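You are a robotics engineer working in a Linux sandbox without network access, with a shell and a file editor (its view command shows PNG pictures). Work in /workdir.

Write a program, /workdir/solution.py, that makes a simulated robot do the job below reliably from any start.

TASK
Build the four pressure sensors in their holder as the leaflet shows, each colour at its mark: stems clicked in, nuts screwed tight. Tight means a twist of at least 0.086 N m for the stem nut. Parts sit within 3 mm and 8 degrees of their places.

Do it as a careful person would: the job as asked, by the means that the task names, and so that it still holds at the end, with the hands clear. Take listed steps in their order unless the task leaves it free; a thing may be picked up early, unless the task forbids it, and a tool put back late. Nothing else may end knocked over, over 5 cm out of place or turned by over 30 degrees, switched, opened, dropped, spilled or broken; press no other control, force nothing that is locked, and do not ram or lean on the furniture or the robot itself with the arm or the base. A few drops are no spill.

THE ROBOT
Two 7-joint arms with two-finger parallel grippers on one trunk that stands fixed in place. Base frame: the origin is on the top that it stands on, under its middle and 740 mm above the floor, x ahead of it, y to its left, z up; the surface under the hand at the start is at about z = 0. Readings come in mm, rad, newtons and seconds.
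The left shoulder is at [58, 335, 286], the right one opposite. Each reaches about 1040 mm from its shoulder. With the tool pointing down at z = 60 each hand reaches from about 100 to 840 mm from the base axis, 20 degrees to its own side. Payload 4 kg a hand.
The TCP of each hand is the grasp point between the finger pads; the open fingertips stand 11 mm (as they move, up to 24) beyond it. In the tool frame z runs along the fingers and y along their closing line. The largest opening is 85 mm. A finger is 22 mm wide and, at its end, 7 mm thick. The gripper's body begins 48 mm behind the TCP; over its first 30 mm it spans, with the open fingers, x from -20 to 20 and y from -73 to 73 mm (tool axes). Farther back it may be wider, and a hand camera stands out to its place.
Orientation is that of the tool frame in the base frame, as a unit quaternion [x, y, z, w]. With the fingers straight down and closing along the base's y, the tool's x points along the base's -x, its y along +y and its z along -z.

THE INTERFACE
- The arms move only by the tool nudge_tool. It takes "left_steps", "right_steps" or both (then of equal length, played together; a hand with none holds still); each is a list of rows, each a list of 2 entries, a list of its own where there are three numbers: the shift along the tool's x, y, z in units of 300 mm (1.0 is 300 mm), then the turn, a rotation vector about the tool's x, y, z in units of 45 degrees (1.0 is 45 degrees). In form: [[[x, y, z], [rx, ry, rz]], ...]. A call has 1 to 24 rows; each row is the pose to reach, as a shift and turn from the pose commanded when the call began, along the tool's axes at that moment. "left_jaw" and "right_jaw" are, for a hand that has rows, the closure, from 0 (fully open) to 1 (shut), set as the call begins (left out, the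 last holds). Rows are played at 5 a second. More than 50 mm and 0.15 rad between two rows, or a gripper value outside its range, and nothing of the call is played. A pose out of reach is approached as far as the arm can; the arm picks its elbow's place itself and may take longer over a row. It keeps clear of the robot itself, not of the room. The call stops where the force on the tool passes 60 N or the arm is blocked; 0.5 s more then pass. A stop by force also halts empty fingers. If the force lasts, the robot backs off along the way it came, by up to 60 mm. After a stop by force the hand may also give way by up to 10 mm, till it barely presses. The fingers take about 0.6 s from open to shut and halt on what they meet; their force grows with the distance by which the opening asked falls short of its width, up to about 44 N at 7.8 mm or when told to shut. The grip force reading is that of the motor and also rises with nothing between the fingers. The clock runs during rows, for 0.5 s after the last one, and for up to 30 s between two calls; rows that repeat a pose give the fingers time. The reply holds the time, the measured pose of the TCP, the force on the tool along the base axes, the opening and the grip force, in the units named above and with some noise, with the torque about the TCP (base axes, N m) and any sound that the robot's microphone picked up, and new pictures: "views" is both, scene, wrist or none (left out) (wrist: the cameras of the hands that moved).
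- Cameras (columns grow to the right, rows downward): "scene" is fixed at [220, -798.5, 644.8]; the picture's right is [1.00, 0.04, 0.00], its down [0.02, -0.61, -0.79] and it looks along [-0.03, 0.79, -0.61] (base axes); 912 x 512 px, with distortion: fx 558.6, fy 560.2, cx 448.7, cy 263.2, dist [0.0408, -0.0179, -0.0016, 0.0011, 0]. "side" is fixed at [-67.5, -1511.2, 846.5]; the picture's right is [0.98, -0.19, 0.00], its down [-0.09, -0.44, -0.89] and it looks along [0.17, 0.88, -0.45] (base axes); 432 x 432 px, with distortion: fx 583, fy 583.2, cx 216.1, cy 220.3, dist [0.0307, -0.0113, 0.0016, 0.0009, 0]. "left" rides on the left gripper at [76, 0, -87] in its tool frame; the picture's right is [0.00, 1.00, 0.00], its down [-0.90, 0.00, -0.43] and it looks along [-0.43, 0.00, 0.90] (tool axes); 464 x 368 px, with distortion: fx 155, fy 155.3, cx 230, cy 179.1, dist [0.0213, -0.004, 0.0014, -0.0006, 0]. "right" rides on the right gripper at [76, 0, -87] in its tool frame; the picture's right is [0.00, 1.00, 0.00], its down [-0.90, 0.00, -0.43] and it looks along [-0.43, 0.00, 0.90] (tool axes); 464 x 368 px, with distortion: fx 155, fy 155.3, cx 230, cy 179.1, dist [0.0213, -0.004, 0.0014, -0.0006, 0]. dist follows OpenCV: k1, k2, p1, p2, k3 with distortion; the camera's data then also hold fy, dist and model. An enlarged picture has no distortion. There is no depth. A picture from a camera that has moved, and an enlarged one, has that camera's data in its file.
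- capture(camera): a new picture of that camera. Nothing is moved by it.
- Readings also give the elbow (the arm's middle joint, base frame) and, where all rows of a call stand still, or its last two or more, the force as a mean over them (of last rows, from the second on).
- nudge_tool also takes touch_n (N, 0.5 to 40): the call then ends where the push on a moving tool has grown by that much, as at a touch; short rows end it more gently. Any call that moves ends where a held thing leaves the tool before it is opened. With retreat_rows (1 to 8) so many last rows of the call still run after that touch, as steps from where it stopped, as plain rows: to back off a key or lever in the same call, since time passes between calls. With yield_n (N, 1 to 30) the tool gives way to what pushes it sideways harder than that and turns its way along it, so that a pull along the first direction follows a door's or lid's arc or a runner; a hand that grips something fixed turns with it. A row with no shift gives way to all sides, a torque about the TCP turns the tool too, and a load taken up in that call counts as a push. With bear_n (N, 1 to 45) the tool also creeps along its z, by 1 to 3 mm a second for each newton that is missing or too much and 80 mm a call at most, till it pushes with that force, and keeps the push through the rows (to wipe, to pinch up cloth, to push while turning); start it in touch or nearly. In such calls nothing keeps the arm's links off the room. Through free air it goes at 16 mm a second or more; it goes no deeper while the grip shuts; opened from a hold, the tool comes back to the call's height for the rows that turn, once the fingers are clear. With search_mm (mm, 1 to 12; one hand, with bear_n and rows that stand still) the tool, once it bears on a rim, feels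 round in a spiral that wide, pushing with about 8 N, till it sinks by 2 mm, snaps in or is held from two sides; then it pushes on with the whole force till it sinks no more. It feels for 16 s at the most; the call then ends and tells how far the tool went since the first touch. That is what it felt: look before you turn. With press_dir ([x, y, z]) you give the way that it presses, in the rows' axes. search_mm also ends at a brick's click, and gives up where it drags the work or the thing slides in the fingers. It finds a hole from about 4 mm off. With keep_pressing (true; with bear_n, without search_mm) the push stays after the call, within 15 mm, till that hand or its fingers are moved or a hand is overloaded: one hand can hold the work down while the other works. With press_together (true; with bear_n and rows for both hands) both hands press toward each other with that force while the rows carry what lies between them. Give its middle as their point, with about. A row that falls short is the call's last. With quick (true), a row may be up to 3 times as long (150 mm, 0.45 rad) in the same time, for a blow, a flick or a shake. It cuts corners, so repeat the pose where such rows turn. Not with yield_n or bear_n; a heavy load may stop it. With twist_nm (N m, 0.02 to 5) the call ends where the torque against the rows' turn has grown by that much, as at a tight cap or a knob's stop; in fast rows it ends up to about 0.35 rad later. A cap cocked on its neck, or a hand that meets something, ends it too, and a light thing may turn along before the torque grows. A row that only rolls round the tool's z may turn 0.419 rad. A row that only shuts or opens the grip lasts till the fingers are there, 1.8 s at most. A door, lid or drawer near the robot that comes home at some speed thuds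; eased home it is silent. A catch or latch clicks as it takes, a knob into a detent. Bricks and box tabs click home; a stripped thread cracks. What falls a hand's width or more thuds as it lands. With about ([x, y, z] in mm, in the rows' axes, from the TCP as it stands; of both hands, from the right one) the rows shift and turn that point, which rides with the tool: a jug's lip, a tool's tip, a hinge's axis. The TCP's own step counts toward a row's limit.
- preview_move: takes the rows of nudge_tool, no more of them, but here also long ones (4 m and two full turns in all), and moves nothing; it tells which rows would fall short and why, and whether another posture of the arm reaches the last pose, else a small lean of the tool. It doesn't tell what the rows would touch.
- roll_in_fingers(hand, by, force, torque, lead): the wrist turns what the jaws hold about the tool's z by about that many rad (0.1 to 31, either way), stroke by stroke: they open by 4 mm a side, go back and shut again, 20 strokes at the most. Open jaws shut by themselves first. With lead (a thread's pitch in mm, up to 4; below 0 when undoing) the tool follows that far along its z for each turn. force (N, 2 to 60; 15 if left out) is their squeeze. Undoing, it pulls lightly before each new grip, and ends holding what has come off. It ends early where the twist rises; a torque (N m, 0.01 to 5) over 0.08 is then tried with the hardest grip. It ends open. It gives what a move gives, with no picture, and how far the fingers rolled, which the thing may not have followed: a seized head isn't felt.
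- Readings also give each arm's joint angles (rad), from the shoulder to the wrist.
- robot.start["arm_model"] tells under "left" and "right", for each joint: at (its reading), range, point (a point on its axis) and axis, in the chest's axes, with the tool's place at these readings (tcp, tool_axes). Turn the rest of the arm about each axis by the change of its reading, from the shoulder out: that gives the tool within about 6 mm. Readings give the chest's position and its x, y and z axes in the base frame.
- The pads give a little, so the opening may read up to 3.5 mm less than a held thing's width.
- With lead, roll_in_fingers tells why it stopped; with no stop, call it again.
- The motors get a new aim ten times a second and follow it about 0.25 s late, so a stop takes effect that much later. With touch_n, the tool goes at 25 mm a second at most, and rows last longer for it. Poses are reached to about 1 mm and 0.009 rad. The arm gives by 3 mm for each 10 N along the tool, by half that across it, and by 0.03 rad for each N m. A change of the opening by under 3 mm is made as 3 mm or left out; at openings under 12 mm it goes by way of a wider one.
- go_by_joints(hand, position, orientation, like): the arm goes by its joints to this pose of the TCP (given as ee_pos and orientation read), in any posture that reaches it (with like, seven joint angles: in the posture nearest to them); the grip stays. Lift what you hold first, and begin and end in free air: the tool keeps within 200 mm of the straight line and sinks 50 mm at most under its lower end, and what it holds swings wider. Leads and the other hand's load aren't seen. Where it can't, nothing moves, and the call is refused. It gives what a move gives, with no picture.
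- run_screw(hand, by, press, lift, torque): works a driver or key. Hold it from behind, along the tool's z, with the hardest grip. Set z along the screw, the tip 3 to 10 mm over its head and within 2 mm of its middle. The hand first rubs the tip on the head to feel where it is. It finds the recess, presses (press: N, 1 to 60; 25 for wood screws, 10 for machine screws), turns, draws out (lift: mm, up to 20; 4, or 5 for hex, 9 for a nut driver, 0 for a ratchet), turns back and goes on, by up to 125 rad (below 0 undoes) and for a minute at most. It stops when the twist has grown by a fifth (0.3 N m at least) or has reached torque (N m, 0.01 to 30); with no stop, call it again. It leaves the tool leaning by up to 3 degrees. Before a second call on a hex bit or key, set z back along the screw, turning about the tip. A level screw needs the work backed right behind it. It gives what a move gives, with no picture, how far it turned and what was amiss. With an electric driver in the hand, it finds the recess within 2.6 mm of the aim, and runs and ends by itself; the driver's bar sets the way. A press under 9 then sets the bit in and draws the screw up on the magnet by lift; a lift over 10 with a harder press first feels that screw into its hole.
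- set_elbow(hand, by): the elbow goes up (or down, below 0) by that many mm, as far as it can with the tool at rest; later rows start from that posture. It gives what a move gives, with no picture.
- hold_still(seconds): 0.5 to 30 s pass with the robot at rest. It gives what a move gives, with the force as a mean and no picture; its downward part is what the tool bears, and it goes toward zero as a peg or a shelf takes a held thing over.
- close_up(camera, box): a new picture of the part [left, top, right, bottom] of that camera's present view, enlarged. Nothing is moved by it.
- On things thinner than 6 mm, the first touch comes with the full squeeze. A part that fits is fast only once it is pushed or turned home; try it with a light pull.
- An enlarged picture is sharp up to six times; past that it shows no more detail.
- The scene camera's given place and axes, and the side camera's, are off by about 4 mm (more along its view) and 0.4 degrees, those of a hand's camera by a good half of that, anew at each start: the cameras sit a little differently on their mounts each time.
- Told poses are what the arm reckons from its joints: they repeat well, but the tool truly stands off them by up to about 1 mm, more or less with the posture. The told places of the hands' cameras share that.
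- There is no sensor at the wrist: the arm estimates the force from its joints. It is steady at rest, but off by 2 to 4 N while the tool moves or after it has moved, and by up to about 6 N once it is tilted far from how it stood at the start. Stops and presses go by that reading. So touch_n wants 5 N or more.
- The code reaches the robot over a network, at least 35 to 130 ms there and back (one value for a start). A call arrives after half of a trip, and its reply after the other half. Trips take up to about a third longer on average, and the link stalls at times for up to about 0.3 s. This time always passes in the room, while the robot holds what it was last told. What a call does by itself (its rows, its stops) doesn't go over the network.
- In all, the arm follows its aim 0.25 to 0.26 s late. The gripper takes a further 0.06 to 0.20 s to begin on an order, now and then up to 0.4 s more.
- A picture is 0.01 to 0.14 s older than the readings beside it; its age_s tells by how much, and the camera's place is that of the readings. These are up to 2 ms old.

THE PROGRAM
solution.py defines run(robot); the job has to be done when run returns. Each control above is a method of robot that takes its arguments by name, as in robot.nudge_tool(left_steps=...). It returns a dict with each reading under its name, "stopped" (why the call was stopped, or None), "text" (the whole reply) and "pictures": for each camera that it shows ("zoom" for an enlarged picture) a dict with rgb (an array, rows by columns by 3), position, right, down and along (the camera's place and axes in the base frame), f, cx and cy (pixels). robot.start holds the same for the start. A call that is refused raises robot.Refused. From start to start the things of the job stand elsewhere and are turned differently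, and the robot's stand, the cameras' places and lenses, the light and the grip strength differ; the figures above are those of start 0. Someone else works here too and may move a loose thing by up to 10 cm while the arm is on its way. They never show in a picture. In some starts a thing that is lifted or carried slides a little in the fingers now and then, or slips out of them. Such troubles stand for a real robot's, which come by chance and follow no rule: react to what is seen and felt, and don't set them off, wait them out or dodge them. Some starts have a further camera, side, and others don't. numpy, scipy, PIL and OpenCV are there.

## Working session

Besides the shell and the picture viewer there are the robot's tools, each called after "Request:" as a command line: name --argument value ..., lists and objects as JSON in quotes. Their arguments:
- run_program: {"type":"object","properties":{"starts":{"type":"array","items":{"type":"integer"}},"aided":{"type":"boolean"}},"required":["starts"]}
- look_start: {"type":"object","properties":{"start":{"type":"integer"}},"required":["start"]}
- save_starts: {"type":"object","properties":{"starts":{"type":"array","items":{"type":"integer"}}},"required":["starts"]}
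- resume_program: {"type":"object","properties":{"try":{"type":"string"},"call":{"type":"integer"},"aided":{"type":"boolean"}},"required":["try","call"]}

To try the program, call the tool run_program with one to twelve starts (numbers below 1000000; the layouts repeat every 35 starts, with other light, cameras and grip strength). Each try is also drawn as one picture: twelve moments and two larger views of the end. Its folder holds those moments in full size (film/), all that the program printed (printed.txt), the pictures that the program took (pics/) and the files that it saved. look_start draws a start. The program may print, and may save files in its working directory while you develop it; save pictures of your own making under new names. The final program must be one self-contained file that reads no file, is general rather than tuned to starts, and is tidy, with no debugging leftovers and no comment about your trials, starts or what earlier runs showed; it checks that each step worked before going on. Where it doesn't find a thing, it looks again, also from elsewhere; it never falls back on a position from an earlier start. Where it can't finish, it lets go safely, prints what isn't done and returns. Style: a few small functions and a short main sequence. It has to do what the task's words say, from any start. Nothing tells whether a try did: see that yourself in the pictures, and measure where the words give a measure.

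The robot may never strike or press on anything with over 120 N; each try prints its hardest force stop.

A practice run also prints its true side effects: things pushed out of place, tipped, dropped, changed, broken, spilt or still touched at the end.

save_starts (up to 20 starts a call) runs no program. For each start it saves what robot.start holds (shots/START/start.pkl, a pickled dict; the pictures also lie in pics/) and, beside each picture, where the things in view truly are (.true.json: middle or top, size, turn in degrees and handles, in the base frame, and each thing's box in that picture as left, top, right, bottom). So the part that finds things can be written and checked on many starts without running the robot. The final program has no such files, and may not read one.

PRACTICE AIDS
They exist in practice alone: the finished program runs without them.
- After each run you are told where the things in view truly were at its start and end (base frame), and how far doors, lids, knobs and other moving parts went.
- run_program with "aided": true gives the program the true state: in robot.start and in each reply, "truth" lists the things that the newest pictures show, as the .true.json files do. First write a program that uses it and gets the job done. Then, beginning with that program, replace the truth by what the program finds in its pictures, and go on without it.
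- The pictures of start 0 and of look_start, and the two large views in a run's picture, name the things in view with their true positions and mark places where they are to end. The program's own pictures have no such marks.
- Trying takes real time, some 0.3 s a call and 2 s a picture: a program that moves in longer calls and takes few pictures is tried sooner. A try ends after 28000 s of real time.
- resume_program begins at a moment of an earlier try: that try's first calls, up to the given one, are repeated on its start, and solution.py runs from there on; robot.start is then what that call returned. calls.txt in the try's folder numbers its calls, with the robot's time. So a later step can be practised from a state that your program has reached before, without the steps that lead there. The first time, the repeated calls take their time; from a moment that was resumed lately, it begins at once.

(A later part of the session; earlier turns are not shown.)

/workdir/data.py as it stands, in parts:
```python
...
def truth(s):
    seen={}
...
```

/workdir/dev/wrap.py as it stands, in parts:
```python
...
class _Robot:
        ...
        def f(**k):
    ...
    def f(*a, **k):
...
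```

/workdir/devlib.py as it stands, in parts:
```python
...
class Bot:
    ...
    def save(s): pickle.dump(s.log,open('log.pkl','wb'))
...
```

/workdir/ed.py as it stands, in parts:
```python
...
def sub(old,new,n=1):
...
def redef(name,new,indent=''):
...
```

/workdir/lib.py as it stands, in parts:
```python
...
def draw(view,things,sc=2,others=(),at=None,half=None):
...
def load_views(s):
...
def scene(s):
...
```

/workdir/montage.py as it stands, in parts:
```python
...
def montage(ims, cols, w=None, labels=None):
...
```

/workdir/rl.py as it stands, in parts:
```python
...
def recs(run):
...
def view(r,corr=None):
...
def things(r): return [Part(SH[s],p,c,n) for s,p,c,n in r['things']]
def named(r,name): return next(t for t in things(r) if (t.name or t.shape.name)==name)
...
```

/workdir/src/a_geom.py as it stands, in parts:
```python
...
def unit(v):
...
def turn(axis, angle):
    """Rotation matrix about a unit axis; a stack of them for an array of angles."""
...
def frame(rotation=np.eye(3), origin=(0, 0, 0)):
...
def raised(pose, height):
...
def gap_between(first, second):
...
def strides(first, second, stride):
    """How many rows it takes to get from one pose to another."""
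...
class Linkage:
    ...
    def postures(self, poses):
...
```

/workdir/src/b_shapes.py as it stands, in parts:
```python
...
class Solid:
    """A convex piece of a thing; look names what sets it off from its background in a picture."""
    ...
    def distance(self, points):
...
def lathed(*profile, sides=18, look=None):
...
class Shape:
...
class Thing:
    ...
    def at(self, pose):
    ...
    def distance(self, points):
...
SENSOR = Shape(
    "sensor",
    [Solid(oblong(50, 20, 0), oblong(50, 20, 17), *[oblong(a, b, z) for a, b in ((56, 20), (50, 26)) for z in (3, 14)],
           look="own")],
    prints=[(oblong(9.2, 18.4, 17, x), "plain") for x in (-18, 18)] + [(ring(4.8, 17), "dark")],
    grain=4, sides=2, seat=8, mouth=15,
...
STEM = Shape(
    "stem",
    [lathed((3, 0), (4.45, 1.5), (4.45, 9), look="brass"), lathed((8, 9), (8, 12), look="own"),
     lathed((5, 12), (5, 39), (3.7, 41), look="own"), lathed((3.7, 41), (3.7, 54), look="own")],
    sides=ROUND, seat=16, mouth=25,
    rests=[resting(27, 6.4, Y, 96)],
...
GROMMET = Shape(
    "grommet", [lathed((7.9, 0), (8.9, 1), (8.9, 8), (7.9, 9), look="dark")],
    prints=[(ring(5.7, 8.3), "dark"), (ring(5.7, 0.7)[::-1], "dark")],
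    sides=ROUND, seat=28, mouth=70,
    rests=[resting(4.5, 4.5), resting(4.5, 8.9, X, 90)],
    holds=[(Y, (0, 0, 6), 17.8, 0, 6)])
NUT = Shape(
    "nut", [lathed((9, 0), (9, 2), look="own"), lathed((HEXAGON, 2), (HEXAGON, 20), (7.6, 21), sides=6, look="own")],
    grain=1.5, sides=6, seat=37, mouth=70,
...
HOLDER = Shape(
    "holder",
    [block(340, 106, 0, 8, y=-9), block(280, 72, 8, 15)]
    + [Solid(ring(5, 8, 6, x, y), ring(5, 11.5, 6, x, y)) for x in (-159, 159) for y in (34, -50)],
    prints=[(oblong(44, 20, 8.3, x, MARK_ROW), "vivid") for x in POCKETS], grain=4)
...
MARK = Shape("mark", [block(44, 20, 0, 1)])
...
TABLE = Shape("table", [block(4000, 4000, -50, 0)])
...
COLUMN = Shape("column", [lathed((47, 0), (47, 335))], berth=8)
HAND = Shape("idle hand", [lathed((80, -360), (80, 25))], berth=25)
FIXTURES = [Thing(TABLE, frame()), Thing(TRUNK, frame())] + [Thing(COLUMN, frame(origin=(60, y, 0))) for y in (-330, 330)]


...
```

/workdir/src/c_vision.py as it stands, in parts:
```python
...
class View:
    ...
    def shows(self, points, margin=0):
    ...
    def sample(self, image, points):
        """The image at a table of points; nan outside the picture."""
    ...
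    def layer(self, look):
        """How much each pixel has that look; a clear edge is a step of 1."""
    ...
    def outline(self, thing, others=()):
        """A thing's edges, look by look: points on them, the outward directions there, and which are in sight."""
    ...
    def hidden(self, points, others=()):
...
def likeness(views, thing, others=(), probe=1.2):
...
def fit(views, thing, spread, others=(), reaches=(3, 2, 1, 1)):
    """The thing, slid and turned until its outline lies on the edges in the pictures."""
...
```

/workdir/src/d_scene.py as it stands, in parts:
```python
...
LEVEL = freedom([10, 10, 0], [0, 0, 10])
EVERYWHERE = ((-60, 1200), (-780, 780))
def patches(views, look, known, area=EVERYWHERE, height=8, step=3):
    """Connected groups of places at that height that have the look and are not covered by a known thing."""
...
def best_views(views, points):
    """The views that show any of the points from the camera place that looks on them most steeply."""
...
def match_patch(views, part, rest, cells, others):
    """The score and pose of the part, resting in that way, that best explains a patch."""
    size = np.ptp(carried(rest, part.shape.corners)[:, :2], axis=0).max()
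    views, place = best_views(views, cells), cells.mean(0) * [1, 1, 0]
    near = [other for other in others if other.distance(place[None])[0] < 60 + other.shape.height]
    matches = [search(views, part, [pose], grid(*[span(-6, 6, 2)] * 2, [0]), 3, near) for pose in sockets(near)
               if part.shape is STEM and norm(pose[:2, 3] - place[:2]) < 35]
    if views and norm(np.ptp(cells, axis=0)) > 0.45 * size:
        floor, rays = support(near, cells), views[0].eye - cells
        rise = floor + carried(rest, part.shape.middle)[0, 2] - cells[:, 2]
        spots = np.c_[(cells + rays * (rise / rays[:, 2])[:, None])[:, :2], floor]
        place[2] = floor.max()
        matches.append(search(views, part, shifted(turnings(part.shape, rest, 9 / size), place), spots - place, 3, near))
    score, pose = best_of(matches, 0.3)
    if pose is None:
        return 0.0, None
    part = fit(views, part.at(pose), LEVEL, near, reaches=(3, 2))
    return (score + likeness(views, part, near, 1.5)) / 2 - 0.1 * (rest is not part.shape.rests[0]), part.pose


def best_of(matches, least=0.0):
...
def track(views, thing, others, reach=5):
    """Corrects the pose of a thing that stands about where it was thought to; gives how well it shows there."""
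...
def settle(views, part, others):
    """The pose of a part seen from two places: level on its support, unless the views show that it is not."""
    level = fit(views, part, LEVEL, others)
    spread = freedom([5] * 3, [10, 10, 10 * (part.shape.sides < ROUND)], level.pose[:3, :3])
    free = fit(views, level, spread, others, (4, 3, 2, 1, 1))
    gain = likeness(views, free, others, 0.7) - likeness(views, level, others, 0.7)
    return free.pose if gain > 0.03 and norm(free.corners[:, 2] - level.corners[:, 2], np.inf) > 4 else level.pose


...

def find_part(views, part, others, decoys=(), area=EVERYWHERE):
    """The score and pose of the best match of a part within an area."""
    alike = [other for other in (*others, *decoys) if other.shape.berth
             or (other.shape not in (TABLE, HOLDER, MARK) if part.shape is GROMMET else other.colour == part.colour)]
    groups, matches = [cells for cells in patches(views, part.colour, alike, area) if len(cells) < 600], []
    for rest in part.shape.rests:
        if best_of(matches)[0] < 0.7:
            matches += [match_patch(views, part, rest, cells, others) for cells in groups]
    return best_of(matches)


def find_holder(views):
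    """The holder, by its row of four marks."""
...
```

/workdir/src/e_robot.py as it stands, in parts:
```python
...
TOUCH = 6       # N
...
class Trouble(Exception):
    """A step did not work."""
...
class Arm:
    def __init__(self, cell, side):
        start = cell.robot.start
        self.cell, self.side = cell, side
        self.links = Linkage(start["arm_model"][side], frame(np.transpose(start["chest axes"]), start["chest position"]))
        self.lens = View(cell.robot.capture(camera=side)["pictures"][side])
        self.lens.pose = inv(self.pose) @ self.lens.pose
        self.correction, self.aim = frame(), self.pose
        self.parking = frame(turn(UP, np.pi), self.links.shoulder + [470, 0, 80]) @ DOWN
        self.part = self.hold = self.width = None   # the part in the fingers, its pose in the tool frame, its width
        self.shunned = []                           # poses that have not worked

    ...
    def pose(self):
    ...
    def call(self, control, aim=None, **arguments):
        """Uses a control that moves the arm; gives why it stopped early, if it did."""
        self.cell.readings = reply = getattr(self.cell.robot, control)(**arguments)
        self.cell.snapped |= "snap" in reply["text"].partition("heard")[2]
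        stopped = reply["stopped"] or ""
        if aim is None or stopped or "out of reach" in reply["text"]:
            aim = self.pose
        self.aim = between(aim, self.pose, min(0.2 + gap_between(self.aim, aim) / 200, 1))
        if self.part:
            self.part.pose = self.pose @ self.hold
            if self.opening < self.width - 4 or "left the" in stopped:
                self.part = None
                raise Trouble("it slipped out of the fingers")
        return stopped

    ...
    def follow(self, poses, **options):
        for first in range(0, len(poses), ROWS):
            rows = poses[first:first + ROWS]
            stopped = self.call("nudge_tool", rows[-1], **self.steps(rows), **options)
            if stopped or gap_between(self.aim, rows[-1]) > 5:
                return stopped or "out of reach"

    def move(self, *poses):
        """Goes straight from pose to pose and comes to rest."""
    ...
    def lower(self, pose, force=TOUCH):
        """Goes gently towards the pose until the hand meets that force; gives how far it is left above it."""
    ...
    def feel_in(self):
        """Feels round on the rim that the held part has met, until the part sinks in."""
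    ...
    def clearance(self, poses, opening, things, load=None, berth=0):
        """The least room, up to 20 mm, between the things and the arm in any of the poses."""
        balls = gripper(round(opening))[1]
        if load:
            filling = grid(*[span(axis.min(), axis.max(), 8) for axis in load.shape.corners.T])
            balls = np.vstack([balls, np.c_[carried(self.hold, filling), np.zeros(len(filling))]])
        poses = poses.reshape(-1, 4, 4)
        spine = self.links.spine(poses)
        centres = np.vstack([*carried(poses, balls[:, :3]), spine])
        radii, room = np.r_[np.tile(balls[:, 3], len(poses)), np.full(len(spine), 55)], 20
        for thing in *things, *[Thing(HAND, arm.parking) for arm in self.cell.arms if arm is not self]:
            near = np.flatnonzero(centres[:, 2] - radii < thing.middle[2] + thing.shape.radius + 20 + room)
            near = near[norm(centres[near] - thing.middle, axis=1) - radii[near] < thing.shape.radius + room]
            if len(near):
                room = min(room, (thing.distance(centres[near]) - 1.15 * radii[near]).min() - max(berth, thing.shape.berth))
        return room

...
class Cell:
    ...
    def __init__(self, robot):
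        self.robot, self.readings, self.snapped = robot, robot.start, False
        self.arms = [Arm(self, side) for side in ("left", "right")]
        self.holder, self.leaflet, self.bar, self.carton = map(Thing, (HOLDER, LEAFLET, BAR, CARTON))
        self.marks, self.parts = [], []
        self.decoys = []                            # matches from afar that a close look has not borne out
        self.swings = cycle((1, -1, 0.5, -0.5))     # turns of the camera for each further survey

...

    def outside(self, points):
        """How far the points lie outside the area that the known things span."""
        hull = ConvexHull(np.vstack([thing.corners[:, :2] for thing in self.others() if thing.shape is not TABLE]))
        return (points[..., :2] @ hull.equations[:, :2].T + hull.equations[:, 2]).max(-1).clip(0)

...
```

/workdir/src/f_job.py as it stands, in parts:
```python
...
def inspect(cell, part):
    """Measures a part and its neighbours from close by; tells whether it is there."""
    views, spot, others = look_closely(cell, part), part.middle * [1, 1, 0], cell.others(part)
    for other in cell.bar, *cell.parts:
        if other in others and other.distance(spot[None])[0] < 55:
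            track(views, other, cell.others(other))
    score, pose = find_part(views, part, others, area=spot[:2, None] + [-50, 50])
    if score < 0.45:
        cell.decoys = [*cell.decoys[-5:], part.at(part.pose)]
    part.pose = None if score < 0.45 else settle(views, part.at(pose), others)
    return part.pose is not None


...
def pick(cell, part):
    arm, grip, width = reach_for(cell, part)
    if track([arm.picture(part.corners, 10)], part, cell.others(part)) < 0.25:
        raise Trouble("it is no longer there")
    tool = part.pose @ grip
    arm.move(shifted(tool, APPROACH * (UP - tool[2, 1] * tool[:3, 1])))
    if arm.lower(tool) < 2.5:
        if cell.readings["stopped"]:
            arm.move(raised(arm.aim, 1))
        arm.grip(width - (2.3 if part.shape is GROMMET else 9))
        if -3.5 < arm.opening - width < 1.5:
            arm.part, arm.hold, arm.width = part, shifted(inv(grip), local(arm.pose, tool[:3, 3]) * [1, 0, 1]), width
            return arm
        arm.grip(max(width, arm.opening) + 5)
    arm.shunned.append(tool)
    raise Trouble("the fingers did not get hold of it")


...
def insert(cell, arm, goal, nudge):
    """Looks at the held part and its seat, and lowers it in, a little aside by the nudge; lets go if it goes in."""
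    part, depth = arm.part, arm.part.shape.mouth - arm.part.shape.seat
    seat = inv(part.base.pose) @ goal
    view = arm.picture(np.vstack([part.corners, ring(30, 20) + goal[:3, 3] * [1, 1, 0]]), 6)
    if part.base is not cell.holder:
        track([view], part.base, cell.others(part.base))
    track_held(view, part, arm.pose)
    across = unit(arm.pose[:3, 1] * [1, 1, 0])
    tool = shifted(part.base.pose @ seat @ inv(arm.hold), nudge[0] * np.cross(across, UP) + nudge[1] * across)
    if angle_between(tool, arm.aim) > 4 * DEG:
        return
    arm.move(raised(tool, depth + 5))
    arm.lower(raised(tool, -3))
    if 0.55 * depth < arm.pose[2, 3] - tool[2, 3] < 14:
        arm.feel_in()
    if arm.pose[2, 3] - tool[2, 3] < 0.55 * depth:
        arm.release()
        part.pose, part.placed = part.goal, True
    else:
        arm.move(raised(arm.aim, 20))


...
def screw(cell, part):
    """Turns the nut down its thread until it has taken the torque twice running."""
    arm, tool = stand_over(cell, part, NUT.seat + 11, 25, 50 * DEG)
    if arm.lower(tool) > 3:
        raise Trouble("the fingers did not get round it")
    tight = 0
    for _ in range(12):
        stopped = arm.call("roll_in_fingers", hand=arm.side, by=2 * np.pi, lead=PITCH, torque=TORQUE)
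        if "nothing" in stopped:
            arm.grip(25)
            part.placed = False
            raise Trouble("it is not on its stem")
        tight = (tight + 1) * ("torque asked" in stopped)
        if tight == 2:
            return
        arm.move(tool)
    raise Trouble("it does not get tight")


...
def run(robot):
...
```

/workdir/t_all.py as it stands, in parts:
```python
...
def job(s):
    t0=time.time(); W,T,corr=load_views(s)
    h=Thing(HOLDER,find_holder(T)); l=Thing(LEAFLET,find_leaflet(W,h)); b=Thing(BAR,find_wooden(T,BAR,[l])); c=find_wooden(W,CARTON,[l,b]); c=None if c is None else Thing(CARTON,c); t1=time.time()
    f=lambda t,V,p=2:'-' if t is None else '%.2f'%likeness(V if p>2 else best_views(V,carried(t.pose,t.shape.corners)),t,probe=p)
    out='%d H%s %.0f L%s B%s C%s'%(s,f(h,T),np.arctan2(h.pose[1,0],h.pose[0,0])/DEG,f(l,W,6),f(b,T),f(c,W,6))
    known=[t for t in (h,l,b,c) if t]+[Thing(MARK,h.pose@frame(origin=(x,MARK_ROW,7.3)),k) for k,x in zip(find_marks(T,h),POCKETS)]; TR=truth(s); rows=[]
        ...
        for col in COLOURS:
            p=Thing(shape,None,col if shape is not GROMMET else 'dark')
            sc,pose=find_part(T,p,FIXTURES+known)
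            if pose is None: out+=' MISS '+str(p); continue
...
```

View /workdir/tmp/m.png

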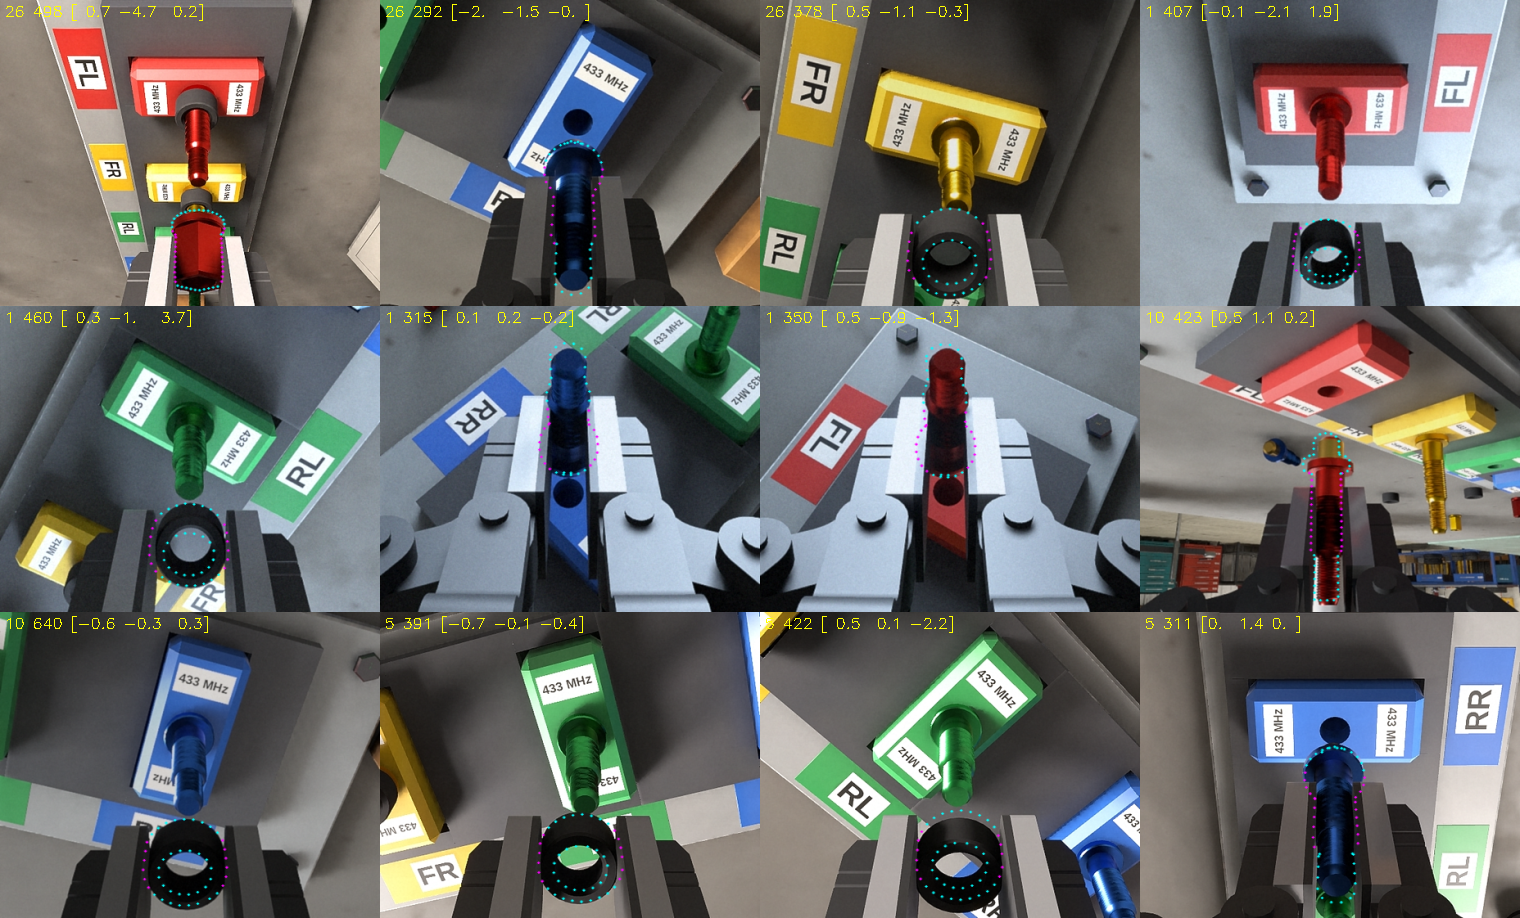

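```bash
cd /workdir && cat > tmp/a.py <<'EOF'
from ed import *
sub('''HAND = Shape("idle hand", [lathed((80, -360), (80, 25))], berth=25)
''','''HAND = Shape("idle hand", [lathed((80, -360), (80, 25))], berth=25)
UPPER_ARM = Shape("idle arm", [lathed((55, 0), (55, 470))], berth=20)
''')
sub('''        self.part = self.hold = self.width''','''        lean = turn(Y, self.links.postures(self.parking)[1])
        self.parked = [Thing(HAND, self.parking), Thing(UPPER_ARM, frame(lean, self.links.shoulder))]
        self.part = self.hold = self.width''')
sub('''*[Thing(HAND, arm.parking) for arm in self.cell.arms if arm is not self]:''','''*[link for arm in self.cell.arms if arm is not self for link in arm.parked]:''')
sub('''            if stopped or gap_between(self.aim, rows[-1]) > 5:''','''            if stopped or strides(self.aim, rows[-1], 35) > 0.14:''')
sub('''        self.cell.readings = reply = getattr(self.cell.robot, control)(**arguments)
''','''        try:
            self.cell.readings = reply = getattr(self.cell.robot, control)(**arguments)
        except self.cell.robot.Refused as refusal:
            raise Trouble(refusal) from None
''')
sub('''        arm.move(tool)
    raise Trouble("it does not get tight")''','''        arm.move(frame(arm.aim[:3, :3], tool[:3, 3]))
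    raise Trouble("it does not get tight")''')
sub('''-3.5 < arm.opening - width < 1.5''','''-3.5 < arm.opening - width < 2.8''')
sub('''    if part.base is not cell.holder:
        track(''','''    if part.base is not cell.holder and unit(view.eye - part.base.middle)[2] > 0.75:
        track(''')
sub('''    arm.lower(raised(tool, -3))
    if 0.55 * depth < arm.pose[2, 3] - tool[2, 3] < 14:
        arm.feel_in()
    if arm.pose[2, 3] - tool[2, 3] < 0.55 * depth:
''','''    entered = tool[2, 3] + max(0.55 * depth, depth - 10)
    arm.lower(raised(tool, -3))
    if part.shape in (SENSOR, STEM) and arm.pose[2, 3] > entered:
        arm.lower(raised(tool, -3), 2 * TOUCH)
        if arm.pose[2, 3] > entered:
            arm.feel_in()
    if arm.pose[2, 3] < entered:
''')
EOF
python3 - < tmp/a.py; ./lg 019_start26 495 500 140; cat > tmp/a.py <<'EOF'
import os; os.environ['OMP_NUM_THREADS']=os.environ['OPENBLAS_NUM_THREADS']='1'
from lib import *
ims=[];lab=[]
for s in range(35):
    W,T,corr=load_views(s); TR=[t for t in truth(s) if t['name']=='rubber grommet']; S=scene(s)
    G=[t for t in S if t.shape is GROMMET]
    pts=[(np.array(TR[s%4]['centre'],float),'T')]
    pts+=[(g.middle,'FALSE') for g in G if min(norm(g.middle-t['centre']) for t in TR)>5]
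    pts+=[(np.array(t['centre'],float),'MISSED') for t in TR if min(norm(g.middle-t['centre']) for g in G)>5]
    for p,k in pts:
        V=[v for v in best_views(T,p) if v.shows(p)]
        if not V: print(s,k,p,'not in view'); continue
        v=max(V,key=lambda v:v.shows(p,30)); ims.append(draw(v,[],2,at=p,half=60)); lab.append('%d %s'%(s,k))
        if k!='T': print(s,k,p.round(),'hidden' if v.hidden(p[None])[0] else '',unit(v.eye-p)[2].round(2))
cv2.imwrite('tmp/m.png',montage(ims,11,None,lab))
EOF
python3 - < tmp/a.py
```

```text
 495 746.9 . nudge l 3 {'left_jaw': 0.93} [91.5 -246.3 30. ] F [0.6 -1.1 -1.1] Tz 0.04 o14.8 g27 
 495 746.9 < pick red sensor's nut left cpu1.1
 495 746.9 > carry 
 497 750.6 . nudge l 15 [380.6 27.9 119.7] F [-0.6 0.2 -1. ] Tz -0.05 o14.8 g26 
 497 750.6 < carry [380.6 22.4 37. ],True 
 497 750.6 tilt 30 q [0.61 0.48 0.25 2.14 -1.16 0.65 -0.98]
 497 750.6 > insert 
 498 750.6 < track red sensor 0.65 [381. 20.4 16.5] ax[1. -0.01 0. ] ERR[-0. -3.6 -0.5] 
 498 750.6 prior [380.7 22.3 100.2] ax[-0. -0. 1.] ERR[0.7 -4.7 0.2]
 498 750.6 < track_held red sensor's nut [380.7 22.9 90.9] [380.6 23. 101.4] ax[-0.01 0.01 1. ] ERR[0.6 -4. 1.4] 
 499 752.0 . nudge l 3 [380.4 26.8 105.3] F [0.3 0.8 -1.2] Tz -0.04 o14.8 g26 
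 500 756.6 . nudge l 23 {'touch_n': 6} [380.4 25.5 73.3] F [0.7 -0.3 -0.6] Tz 0.05 o14.8 g26 TOUCH20
0 FALSE [ 249. -206.    5.]  0.93
0 MISSED [254. 164.   5.]  0.94
4 FALSE [311.  49.   5.]  0.97
4 MISSED [480.  78.   5.]  0.85
14 FALSE [ 181. -223.    4.]  0.93
14 MISSED [449. 183.   5.]  0.86
15 FALSE [303. 172.   4.]  0.93
15 MISSED [286. -88.   5.]  0.98
20 FALSE [ 254. -143.    4.]  0.97
20 MISSED [443. -55.   5.]  0.9
23 FALSE [ 330. -205.    4.]  0.91
23 MISSED [447.  47.   5.]  0.88
24 FALSE [369.  45.   4.]  0.94
24 MISSED [309.   3.   5.]  0.98
32 FALSE [ 224. -278.    4.]  0.97
32 MISSED [434. -89.   5.]  0.9
```

View /workdir/tmp/m.png

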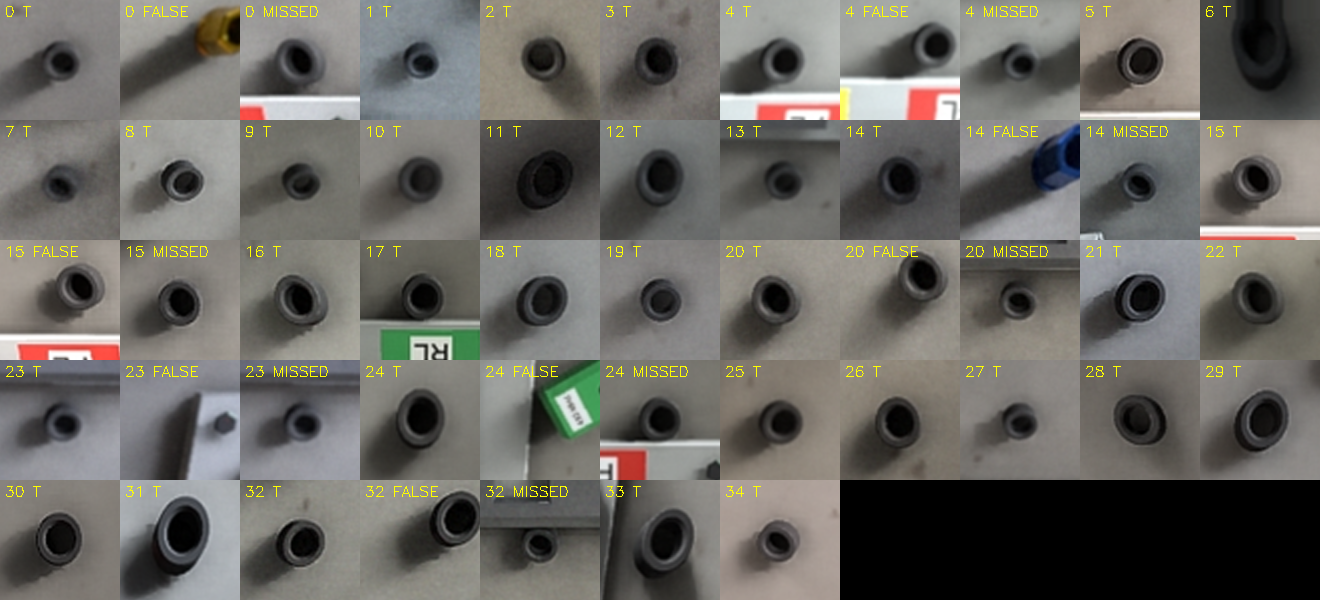

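```bash
cd /workdir && python3 - <<'EOF'
from ed import *
sub(''' and unit(view.eye - part.base.middle)[2] > 0.75:''',':')
EOF
cat > tmp/g1.py <<'EOF'
import os; os.environ['OMP_NUM_THREADS']=os.environ['OPENBLAS_NUM_THREADS']='1'
from lib import *
cv2.setNumThreads(1)
from multiprocessing import Pool
HOLE=replace(GROMMET,solids=[lathed((7.9, 0), (8.9, 1), (8.9, 8), (7.9, 9))])
def job(s):
    W,T,corr=load_views(s); TR=[t for t in truth(s) if t['name']=='rubber grommet']; S=FIXTURES+[t for t in scene(s) if t.shape is not GROMMET]
    alike=[o for o in S if o.shape.berth or o.shape not in (TABLE,HOLDER,MARK)]; out=[]
    for cells in patches(T,'dark',alike):
        if len(cells)>=600: continue
        p=Thing(GROMMET); sc,pose=match_patch(T,p,GROMMET.rests[0],cells,S)
        if pose is None: continue
        V=best_views(T,cells); p.pose=pose; e=min((p.middle-t['centre'] for t in TR),key=norm)
        h=Thing(HOLE,pose); s2=track(V,h,S,12); e2=min((h.middle-t['centre'] for t in TR),key=norm)
        c=np.hstack([[np.nan]]+[(v.sample(v.layer('dark'),(q-1.3*o)[None])-v.sample(v.layer('dark'),(q+1.3*o)[None]))[0][seen] for v in V for l,q,o,seen in v.outline(h,S)]); c=c[np.isfinite(c)]
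        if len(c): out.append((s,norm(e[:2]),norm(e2[:2]),sc,s2,likeness(V,h,S,1.2),np.clip(c/2,-1,1).mean(),np.quantile(c,0.2),*h.middle))
    return out
A=np.array(sum(Pool(2).map(job,range(35),1),[])); np.save('tmp/g.npy',A)
t=A[A[:,2]<4]; f=A[A[:,2]>=4]; print(len(t),len(f),'err old/new',np.quantile(t[:,1],[.5,.9,1]),np.quantile(t[:,2],[.5,.9,1]))
for k,n in zip(range(3,8),('old','track','like','half','q20')): print(n,'true low',np.sort(t[:,k])[:10],'false high',np.sort(f[:,k])[::-1][:10])
print([ (s,int((t[:,0]==s).sum())) for s in range(35) if (t[:,0]==s).sum()<4])
print(f[np.argsort(-f[:,6])[:8]])
EOF
time python3 - < tmp/g1.py
```

```text
131 690 err old/new [1.01 2.01 3.83] [1.71 2.89 3.87]
old true low [0.66 0.74 0.75 0.75 0.76 0.76 0.77 0.77 0.77 0.77] false high [0.98 0.98 0.97 0.96 0.94 0.94 0.81 0.79 0.79 0.77]
track true low [0.83 0.86 0.89 1.   1.   1.   1.   1.   1.   1.  ] false high [1. 1. 1. 1. 1. 1. 1. 1. 1. 1.]
like true low [0.71 0.83 0.83 0.85 0.85 0.86 0.87 0.89 0.92 0.95] false high [0.98 0.96 0.96 0.96 0.96 0.96 0.95 0.95 0.95 0.95]
half true low [0.61 0.66 0.75 0.77 0.79 0.82 0.83 0.83 0.83 0.84] false high [0.98 0.94 0.91 0.9  0.88 0.87 0.84 0.83 0.82 0.82]
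q20 true low [0.38 0.65 0.85 1.14 1.21 1.24 1.25 1.29 1.3  1.39] false high [2.4  2.37 2.22 2.08 1.63 1.51 1.43 1.38 1.32 1.3 ]
[(7, 3), (9, 3), (13, 2), (15, 3), (17, 3), (21, 3), (23, 2)]
[[  15.    229.08  225.22    0.53    0.76    0.8     0.98    2.22   90.55 -199.9     4.5 ]
 [  23.      1.51    4.17    0.94    1.      0.96    0.94    2.37  214.31  115.12    4.5 ]
 [  17.      2.38    5.29    0.96    1.      0.93    0.91    2.4   265.23  115.51    4.5 ]
 [  20.     90.67   91.99    0.71    0.96    0.65    0.9     1.63  103.17 -213.02    4.5 ]
 [  16.    185.76  190.94    0.72    0.88    0.69    0.88    1.2   254.77 -191.51    4.5 ]
 [  16.    250.85  246.64    0.72    0.9     0.72    0.87    1.51  155.35 -194.8     4.5 ]
 [  30.    243.54  244.11    0.59    1.      0.96    0.84    1.2   281.1   122.09   12.5 ]
 [  21.      1.85    4.48    0.98    1.      0.8     0.83    2.08  122.42   37.68    4.5 ]]
real	0m13.139s
user	0m24.034s
sys	0m1.595s
```

```bash
cd /workdir && cat > tmp/g2.py <<'EOF'
import os; os.environ['OMP_NUM_THREADS']=os.environ['OPENBLAS_NUM_THREADS']='1'
from rl import *
cv2.setNumThreads(1)
from multiprocessing import Pool
HOLE=replace(GROMMET,solids=[lathed((7.9, 0), (8.9, 1), (8.9, 8), (7.9, 9))])
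def feats(V,p,S):
    h=Thing(HOLE,p.pose)
    return [likeness(V,p,S,0.6),likeness(V,p,S,1),likeness(V,h,S,0.6),likeness(V,h,S,1.2)]
def cands(V,S,TR,area,tag):
    alike=[o for o in S if o.shape.berth or o.shape not in (TABLE,HOLDER,MARK)]; out=[]
    for cells in patches(V,'dark',alike,area):
        if len(cells)>=600: continue
        for k in (0,1):
            p=Thing(GROMMET); sc,p.pose=match_patch(V,p,GROMMET.rests[k],cells,S)
            if p.pose is None: continue
            e=min([norm((p.middle-t['centre'])[:2]) for t in TR if t['name']=='rubber grommet']+[99])
            if k and e<10: continue
            out.append((*tag,k,e,sc,*feats(best_views(V,cells),p,S),*p.middle))
    return out
def job(run):
    if isinstance(run,int):
        W,T,corr=load_views(run); return cands(T,FIXTURES+[t for t in scene(run) if t.shape is not GROMMET],truth(run),EVERYWHERE,(run,0))
    R=[r for r in recs(run).values() if r['fn'] and r['fn'][-1].startswith('inspect')]; out=[]
    for a,b in list(zip(R[::2],R[1::2]))[:45]:
        spot=named(a,a['fn'][-1][8:]).middle
        out+=cands([view(a),view(b)],[t for t in things(a) if t.shape is not GROMMET],a['truth']+b['truth'],spot[:2,None]+[-50,50],(int(run[:3])*100+int(run[9:]),a['n']))
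    return out
for jobs in ([p[5:] for p in glob.glob('runs/01[79]*')],range(35)):
    A=np.array(sum(Pool(2).map(job,jobs,1),[]))
    t=A[A[:,3]<4]; t=t[t[:,-1]<20]
    for k in 0,1:
        f=A[(A[:,3]>=4)&(A[:,2]==k)]; print('rest',k,len(t),len(f),'err',np.quantile(t[:,3],[.5,.9,1]))
        for j,n in zip(range(4,9),('old','all.6','all1','hole.6','hole1.2')): print(n,'true low',np.sort(t[:,j])[:6],'false high',np.sort(f[:,j])[::-1][:8])
        print(f[np.argsort(-f[:,5])[:3]])
EOF
time python3 - < tmp/g2.py
```

```text
rest 0 32 138 err [0.75 1.64 2.97]
old true low [0.6  0.69 0.74 0.77 0.78 0.79] false high [0.88 0.84 0.74 0.7  0.67 0.67 0.67 0.67]
all.6 true low [0.26 0.32 0.41 0.43 0.52 0.53] false high [0.65 0.4  0.35 0.35 0.34 0.31 0.31 0.3 ]
all1 true low [0.39 0.47 0.52 0.54 0.56 0.59] false high [0.74 0.61 0.5  0.48 0.46 0.46 0.45 0.45]
hole.6 true low [-0.26  0.52  0.83  0.86  0.87  0.87] false high [1.   0.52 0.45 0.44 0.43 0.42 0.42 0.42]
hole1.2 true low [-0.12  0.69  0.94  0.99  1.    1.  ] false high [1.   0.7  0.67 0.65 0.63 0.63 0.62 0.58]
[[1701.    785.      0.     99.      0.88    0.65    0.74    1.      1.    294.99  -18.39    4.5 ]
 [1710.    263.      0.     92.95    0.84    0.4     0.61    0.36    0.63  432.46  153.62    4.5 ]
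 [1905.    455.      0.     99.      0.57    0.35    0.42    0.42    0.46  576.74 -589.12    4.5 ]]
rest 1 32 135 err [0.75 1.64 2.97]
old true low [0.6  0.69 0.74 0.77 0.78 0.79] false high [0.66 0.65 0.63 0.6  0.59 0.53 0.52 0.52]
all.6 true low [0.26 0.32 0.41 0.43 0.52 0.53] false high [0.51 0.43 0.42 0.42 0.4  0.38 0.35 0.34]
all1 true low [0.39 0.47 0.52 0.54 0.56 0.59] false high [0.61 0.6  0.53 0.53 0.49 0.48 0.48 0.45]
hole.6 true low [-0.26  0.52  0.83  0.86  0.87  0.87] false high [0.52 0.49 0.4  0.39 0.39 0.37 0.37 0.34]
hole1.2 true low [-0.12  0.69  0.94  0.99  1.    1.  ] false high [0.72 0.72 0.64 0.49 0.48 0.48 0.47 0.46]
[[1705.    875.      1.     17.91    0.63    0.51    0.61   -1.     -1.    366.05   86.35   23.9 ]
 [1705.    658.      1.     99.      0.66    0.43    0.6     0.37    0.72  285.84  -95.33    8.9 ]
 [1910.    188.      1.     88.54    0.46    0.42    0.45    0.      0.    429.37   26.1     8.9 ]]
rest 0 139 721 err [1.04 2.02 3.83]
old true low [0.66 0.74 0.75 0.75 0.76 0.76] false high [0.79 0.77 0.77 0.77 0.77 0.76 0.76 0.75]
all.6 true low [0.34 0.36 0.39 0.42 0.48 0.48] false high [0.47 0.47 0.45 0.43 0.41 0.4  0.39 0.39]
all1 true low [0.48 0.49 0.5  0.51 0.52 0.53] false high [0.64 0.62 0.61 0.56 0.56 0.56 0.55 0.55]
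hole.6 true low [0.   0.45 0.52 0.61 0.63 0.68] false high [0.69 0.61 0.59 0.58 0.57 0.56 0.55 0.55]
hole1.2 true low [0.   0.58 0.72 0.82 0.85 0.88] false high [0.92 0.91 0.89 0.82 0.81 0.79 0.79 0.78]
[[   4.      0.      0.     99.      0.76    0.47    0.64    0.43    0.62  203.9  -219.92    4.5 ]
 [  14.      0.      0.     99.      0.79    0.47    0.62    0.35    0.57  180.   -221.09    4.5 ]
 [  26.      0.      0.     99.      0.67    0.45    0.53    0.36    0.4   393.98  574.04    4.5 ]]
rest 1 139 728 err [1.04 2.02 3.83]
old true low [0.66 0.74 0.75 0.75 0.76 0.76] false high [0.72 0.72 0.72 0.71 0.71 0.71 0.7  0.69]
all.6 true low [0.34 0.36 0.39 0.42 0.48 0.48] false high [0.55 0.54 0.53 0.52 0.51 0.5  0.5  0.5 ]
all1 true low [0.48 0.49 0.5  0.51 0.52 0.53] false high [0.67 0.66 0.65 0.64 0.64 0.63 0.63 0.62]
hole.6 true low [0.   0.45 0.52 0.61 0.63 0.68] false high [0.74 0.71 0.7  0.69 0.68 0.67 0.67 0.64]
hole1.2 true low [0.   0.58 0.72 0.82 0.85 0.88] false high [0.92 0.9  0.89 0.86 0.86 0.85 0.83 0.81]
[[   5.      0.      1.     99.      0.52    0.55    0.65   -1.     -1.    358.21  -26.62   23.9 ]
 [  20.      0.      1.     99.      0.72    0.54    0.66    0.71    0.77  543.   -729.7     8.9 ]
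 [  12.      0.      1.     99.      0.65    0.53    0.63    0.43    0.57  334.87  620.19    8.9 ]]
real	0m33.286s
user	1m2.525s
sys	0m1.876s
```

```bash
cd /workdir && cat > tmp/a.py <<'EOF'
from ed import *
sub('''NUT = Shape(
''','''BORE = replace(GROMMET, solids=[Solid(GROMMET.corners)])     # its sharp edge tells a grommet from a shadow
NUT = Shape(
''')
sub('''    return (score + likeness(views, part, near, 1.5)) / 2''','''    if part.shape is GROMMET:
        score = likeness(views, Thing(BORE, part.pose), near, 0.6)
    return (score + likeness(views, part, near, 1.5)) / 2''')
redef('find_part','''
def find_part(views, part, others, decoys=(), area=EVERYWHERE):
    """The score and pose of the best match of a part within an area; matches at the decoys count less."""
    alike = [other for other in others if other.shape.berth
             or (other.shape not in (TABLE, HOLDER, MARK) if part.shape is GROMMET else other.colour == part.colour)]
    groups, matches = [cells for cells in patches(views, part.colour, alike, area) if len(cells) < 600], []
    for rest in part.shape.rests:
        if best_of(matches)[0] < 0.7:
            matches += [(score - 0.15 * sum(gap_between(pose, decoy) < 25 for decoy in decoys), pose)
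                        for score, pose in (match_patch(views, part, rest, cells, others) for cells in groups) if score]
    return best_of(matches)
''')
sub('''    level = fit(views, part, LEVEL, others)
''','''    level = fit(views, part, LEVEL, others)
    if all(other.distance(level.corners).min() > 3 for other in others if other.shape is not TABLE):
        return level.pose
''')
sub('''    """The pose of a part seen from two places: level on its support, unless the views show that it is not."""''','''    """The pose of a part seen from two places: level on its support, unless it is seen to lean on something."""''')
sub('''    if score < 0.45:
        cell.decoys = [*cell.decoys[-5:], part.at(part.pose)]
    part.pose = None if score < 0.45 else settle(views, part.at(pose), others)
    return part.pose is not None
''','''    if score < max(0.45, (part.shape is GROMMET) * 0.65 - 0.04 * part.attempts):
        cell.doubt(part)
        return False
    part.pose = settle(views, part.at(pose), others)
    return True
''')
sub('''    def outside(self, points):''','''    def doubt(self, part):
        self.decoys.append(part.pose)
        part.pose = None

    def outside(self, points):''')
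sub('''# matches from afar that a close look has not borne out''','''# poses at which a part was thought to be, but was not''')
sub('''        if -3.5 < arm.opening - width < 2.8:
''','''        if cell.readings[f"{arm.side}_grip_force"] < 0.9:
            cell.decoys.append(part.pose)
        elif -3.5 < arm.opening - width < 2.8:
''')
sub('''find_part(views, part, others, area=spot[:2, None] + [-50, 50])''','''find_part(views, part, others, cell.decoys, spot[:2, None] + [-50, 50])''')
open('dev/fast.py','w').write('''
def screw(cell, part): pass
_press = press
def press(cell, part):
    if part.shape is not NUT: _press(cell, part)
''')
EOF
python3 - < tmp/a.py; grep -h -E "jaw': 0.82" runs/019*/log.txt | grep -o "o[0-9.]* g[0-9]*" | paste -s; time python3 t_all.py "range(35)" | grep -E "\[|MISS" | cut -c1-230; ./mk dev/fast.py
```

```text
o14.9 g4	o15.9 g2	o15.9 g2	o15.9 g2	o16.0 g2	o16.0 g2	o16.0 g2	o16.3 g2	o14.8 g3	o15.8 g2	o15.1 g3	o14.8 g0	o16.4 g2	o16.0 g2	o16.0 g2	o15.1 g0	o16.0 g2
0 H0.95 -90 L0.78 B0.94 C- [green stem 0.81 0.80 [-0. -1. -5.] tz-0.1] 3+6s
3 H0.95 -90 L0.70 B0.99 C- [green stem 0.82 0.84 [ 2.  0. -5.] tz-0.1] 3+5s
4 H0.93 -90 L0.72 B0.91 C- [red stem 0.58 0.50 [1. 0. 0.] tz-0.1] [green stem 0.41 0.39 [1. 1. 0.] tz-0.1] 2+6s
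9 H0.94 -90 L0.76 B0.97 C- [green stem 0.65 0.63 [ 3.  3. -7.] tz-0.1] 3+5s
13 H0.91 -90 L0.73 B0.94 C- [dark grommet 0.58 0.82 [ -24. -368.    4.] tz0.0] 3+5s
20 H0.96 -90 L0.78 B0.96 C- [yellow stem 0.60 0.51 [1. 0. 0.] tz-0.1] 3+5s
22 H0.96 -90 L0.74 B0.97 C- [green sensor 0.46 -1.00 [ -4. -20.  -0.] tz1.0] 2+5s
24 H0.96 -90 L0.71 B0.94 C- [green stem 0.60 0.56 [ 2.  2. -5.] tz-0.1] 3+5s
23 H0.91 -90 L0.78 B0.88 C- [yellow sensor 0.70 0.79 [ 1.  1. 19.] tz0.0] [dark grommet 0.59 0.71 [  8. -11.  -0.] tz1.0] 3+8s
27 H0.96 -90 L0.71 B0.99 C- [yellow nut 0.60 0.49 [ 2.  5. -0.] tz1.0] 3+5s
31 H0.99 -90 L0.85 B0.99 C- [yellow stem 0.58 0.58 [-0. -1.  0.] tz-0.1] 3+6s
34 H0.98 -90 L0.73 B0.88 C- [blue sensor 0.71 0.81 [-0. -0. 19.] tz0.0] 3+6s
sensor 137 min [0.62 0.61] mean [ 0.85  0.9   0.19 -0.04 -0.5 ] std [0.08 0.08 0.96 0.88 0.  ]
stem 140 min [0.41 0.39] mean [0.83 0.85 0.17 0.19 0.15] std [0.1  0.12 1.02 0.96 1.04]
grommet 138 min [0.67 0.52] mean [ 0.89  0.84 -0.05  0.14 -0.5 ] std [0.08 0.1  0.99 0.81 0.  ]
nut 140 min [0.6  0.49] mean [ 0.9   0.9  -0.12 -0.07 -0.5 ] std [0.07 0.08 1.06 0.96 0.  ]
1379 solution.py
real	2m19.816s
user	4m22.189s
sys	0m13.238s
```

```bash
cd /workdir && grep -B8 -A8 -E "jaw': 0.82.*o14.8 g0" runs/019*/log.txt | sed 's/  */ /g' | cut -c6-150
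```

```text
019_start5/log.txt- 270 389.7 . nudge r 4 [411.2 -72. 119.8] F [-1.7 -0.9 0.7] Tz -0.08 o0.0 g31 
019_start5/log.txt- 271 389.7 < find_part green sensor's stem 0.95,[ 451.8 -121.6 9.2] [ 449.3 -148.4 6.4] ax[-0.09 -0.99 -0.1 ] ERR[0.3 0.6 0.4]
019_start5/log.txt- 271 389.7 < settle green sensor's stem [ 451.8 -121.6 9.2] [ 449.4 -148.4 6.4] ax[-0.09 -0.99 -0.1 ] ERR[0.4 0.6 0.4] 
019_start5/log.txt- 271 389.7 < inspect green sensor's stem True 
019_start5/log.txt- 271 389.7 > pick green sensor's stem
019_start5/log.txt- 271 389.7 > reach_for green sensor's stem
019_start5/log.txt- 273 393.2 . nudge r 12 [ 448.6 -160.7 66.6] F [-2.3 0.7 -1.8] Tz -0.21 o0.0 g30 
019_start5/log.txt- 274 394.0 . set_e r 0 {'by': 300} [ 448.7 -160.7 66.7] F [-2.3 0.8 -1.8] Tz -0.21 o0.0 g30 
019_start5/log.txt: 275 395.6 . nudge r 3 {'right_jaw': 0.82} [ 448.7 -160.7 66.7] F [-2.3 0.8 -1.8] Tz -0.22 o14.8 g0 
019_start5/log.txt- 275 395.6 < reach_for green sensor's stem right,[-22.9 0. 37. ],10.00 
019_start5/log.txt- 275 395.6 tilt 36 q [-0.21 0.7 -0.24 2.11 -1.05 0.56 -0.67]
019_start5/log.txt- 276 395.6 < track green sensor's stem 0.92 [ 449.5 -148.1 6.4] ax[-0.09 -0.99 -0.1 ] ERR[0.5 0.9 0.4] 
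019_start5/log.txt- 277 396.8 . nudge r 3 [ 448.7 -160.5 65.6] F [-1.5 0. -1.4] Tz -0.01 o14.8 g0 
019_start5/log.txt- 278 401.6 . nudge r 21 {'touch_n': 6} [ 448.6 -160.4 28.1] F [-1.8 -0.3 -0.8] Tz -0.10 o14.8 g0 
019_start5/log.txt- 279 402.9 . nudge r 3 {'right_jaw': 0.99} [ 448.7 -160.5 28.2] F [-1.6 -0.4 -0.7] Tz -0.09 o9.5 g40 
019_start5/log.txt- 279 402.9 < pick green sensor's stem right 
019_start5/log.txt- 279 402.9 > carry 
```

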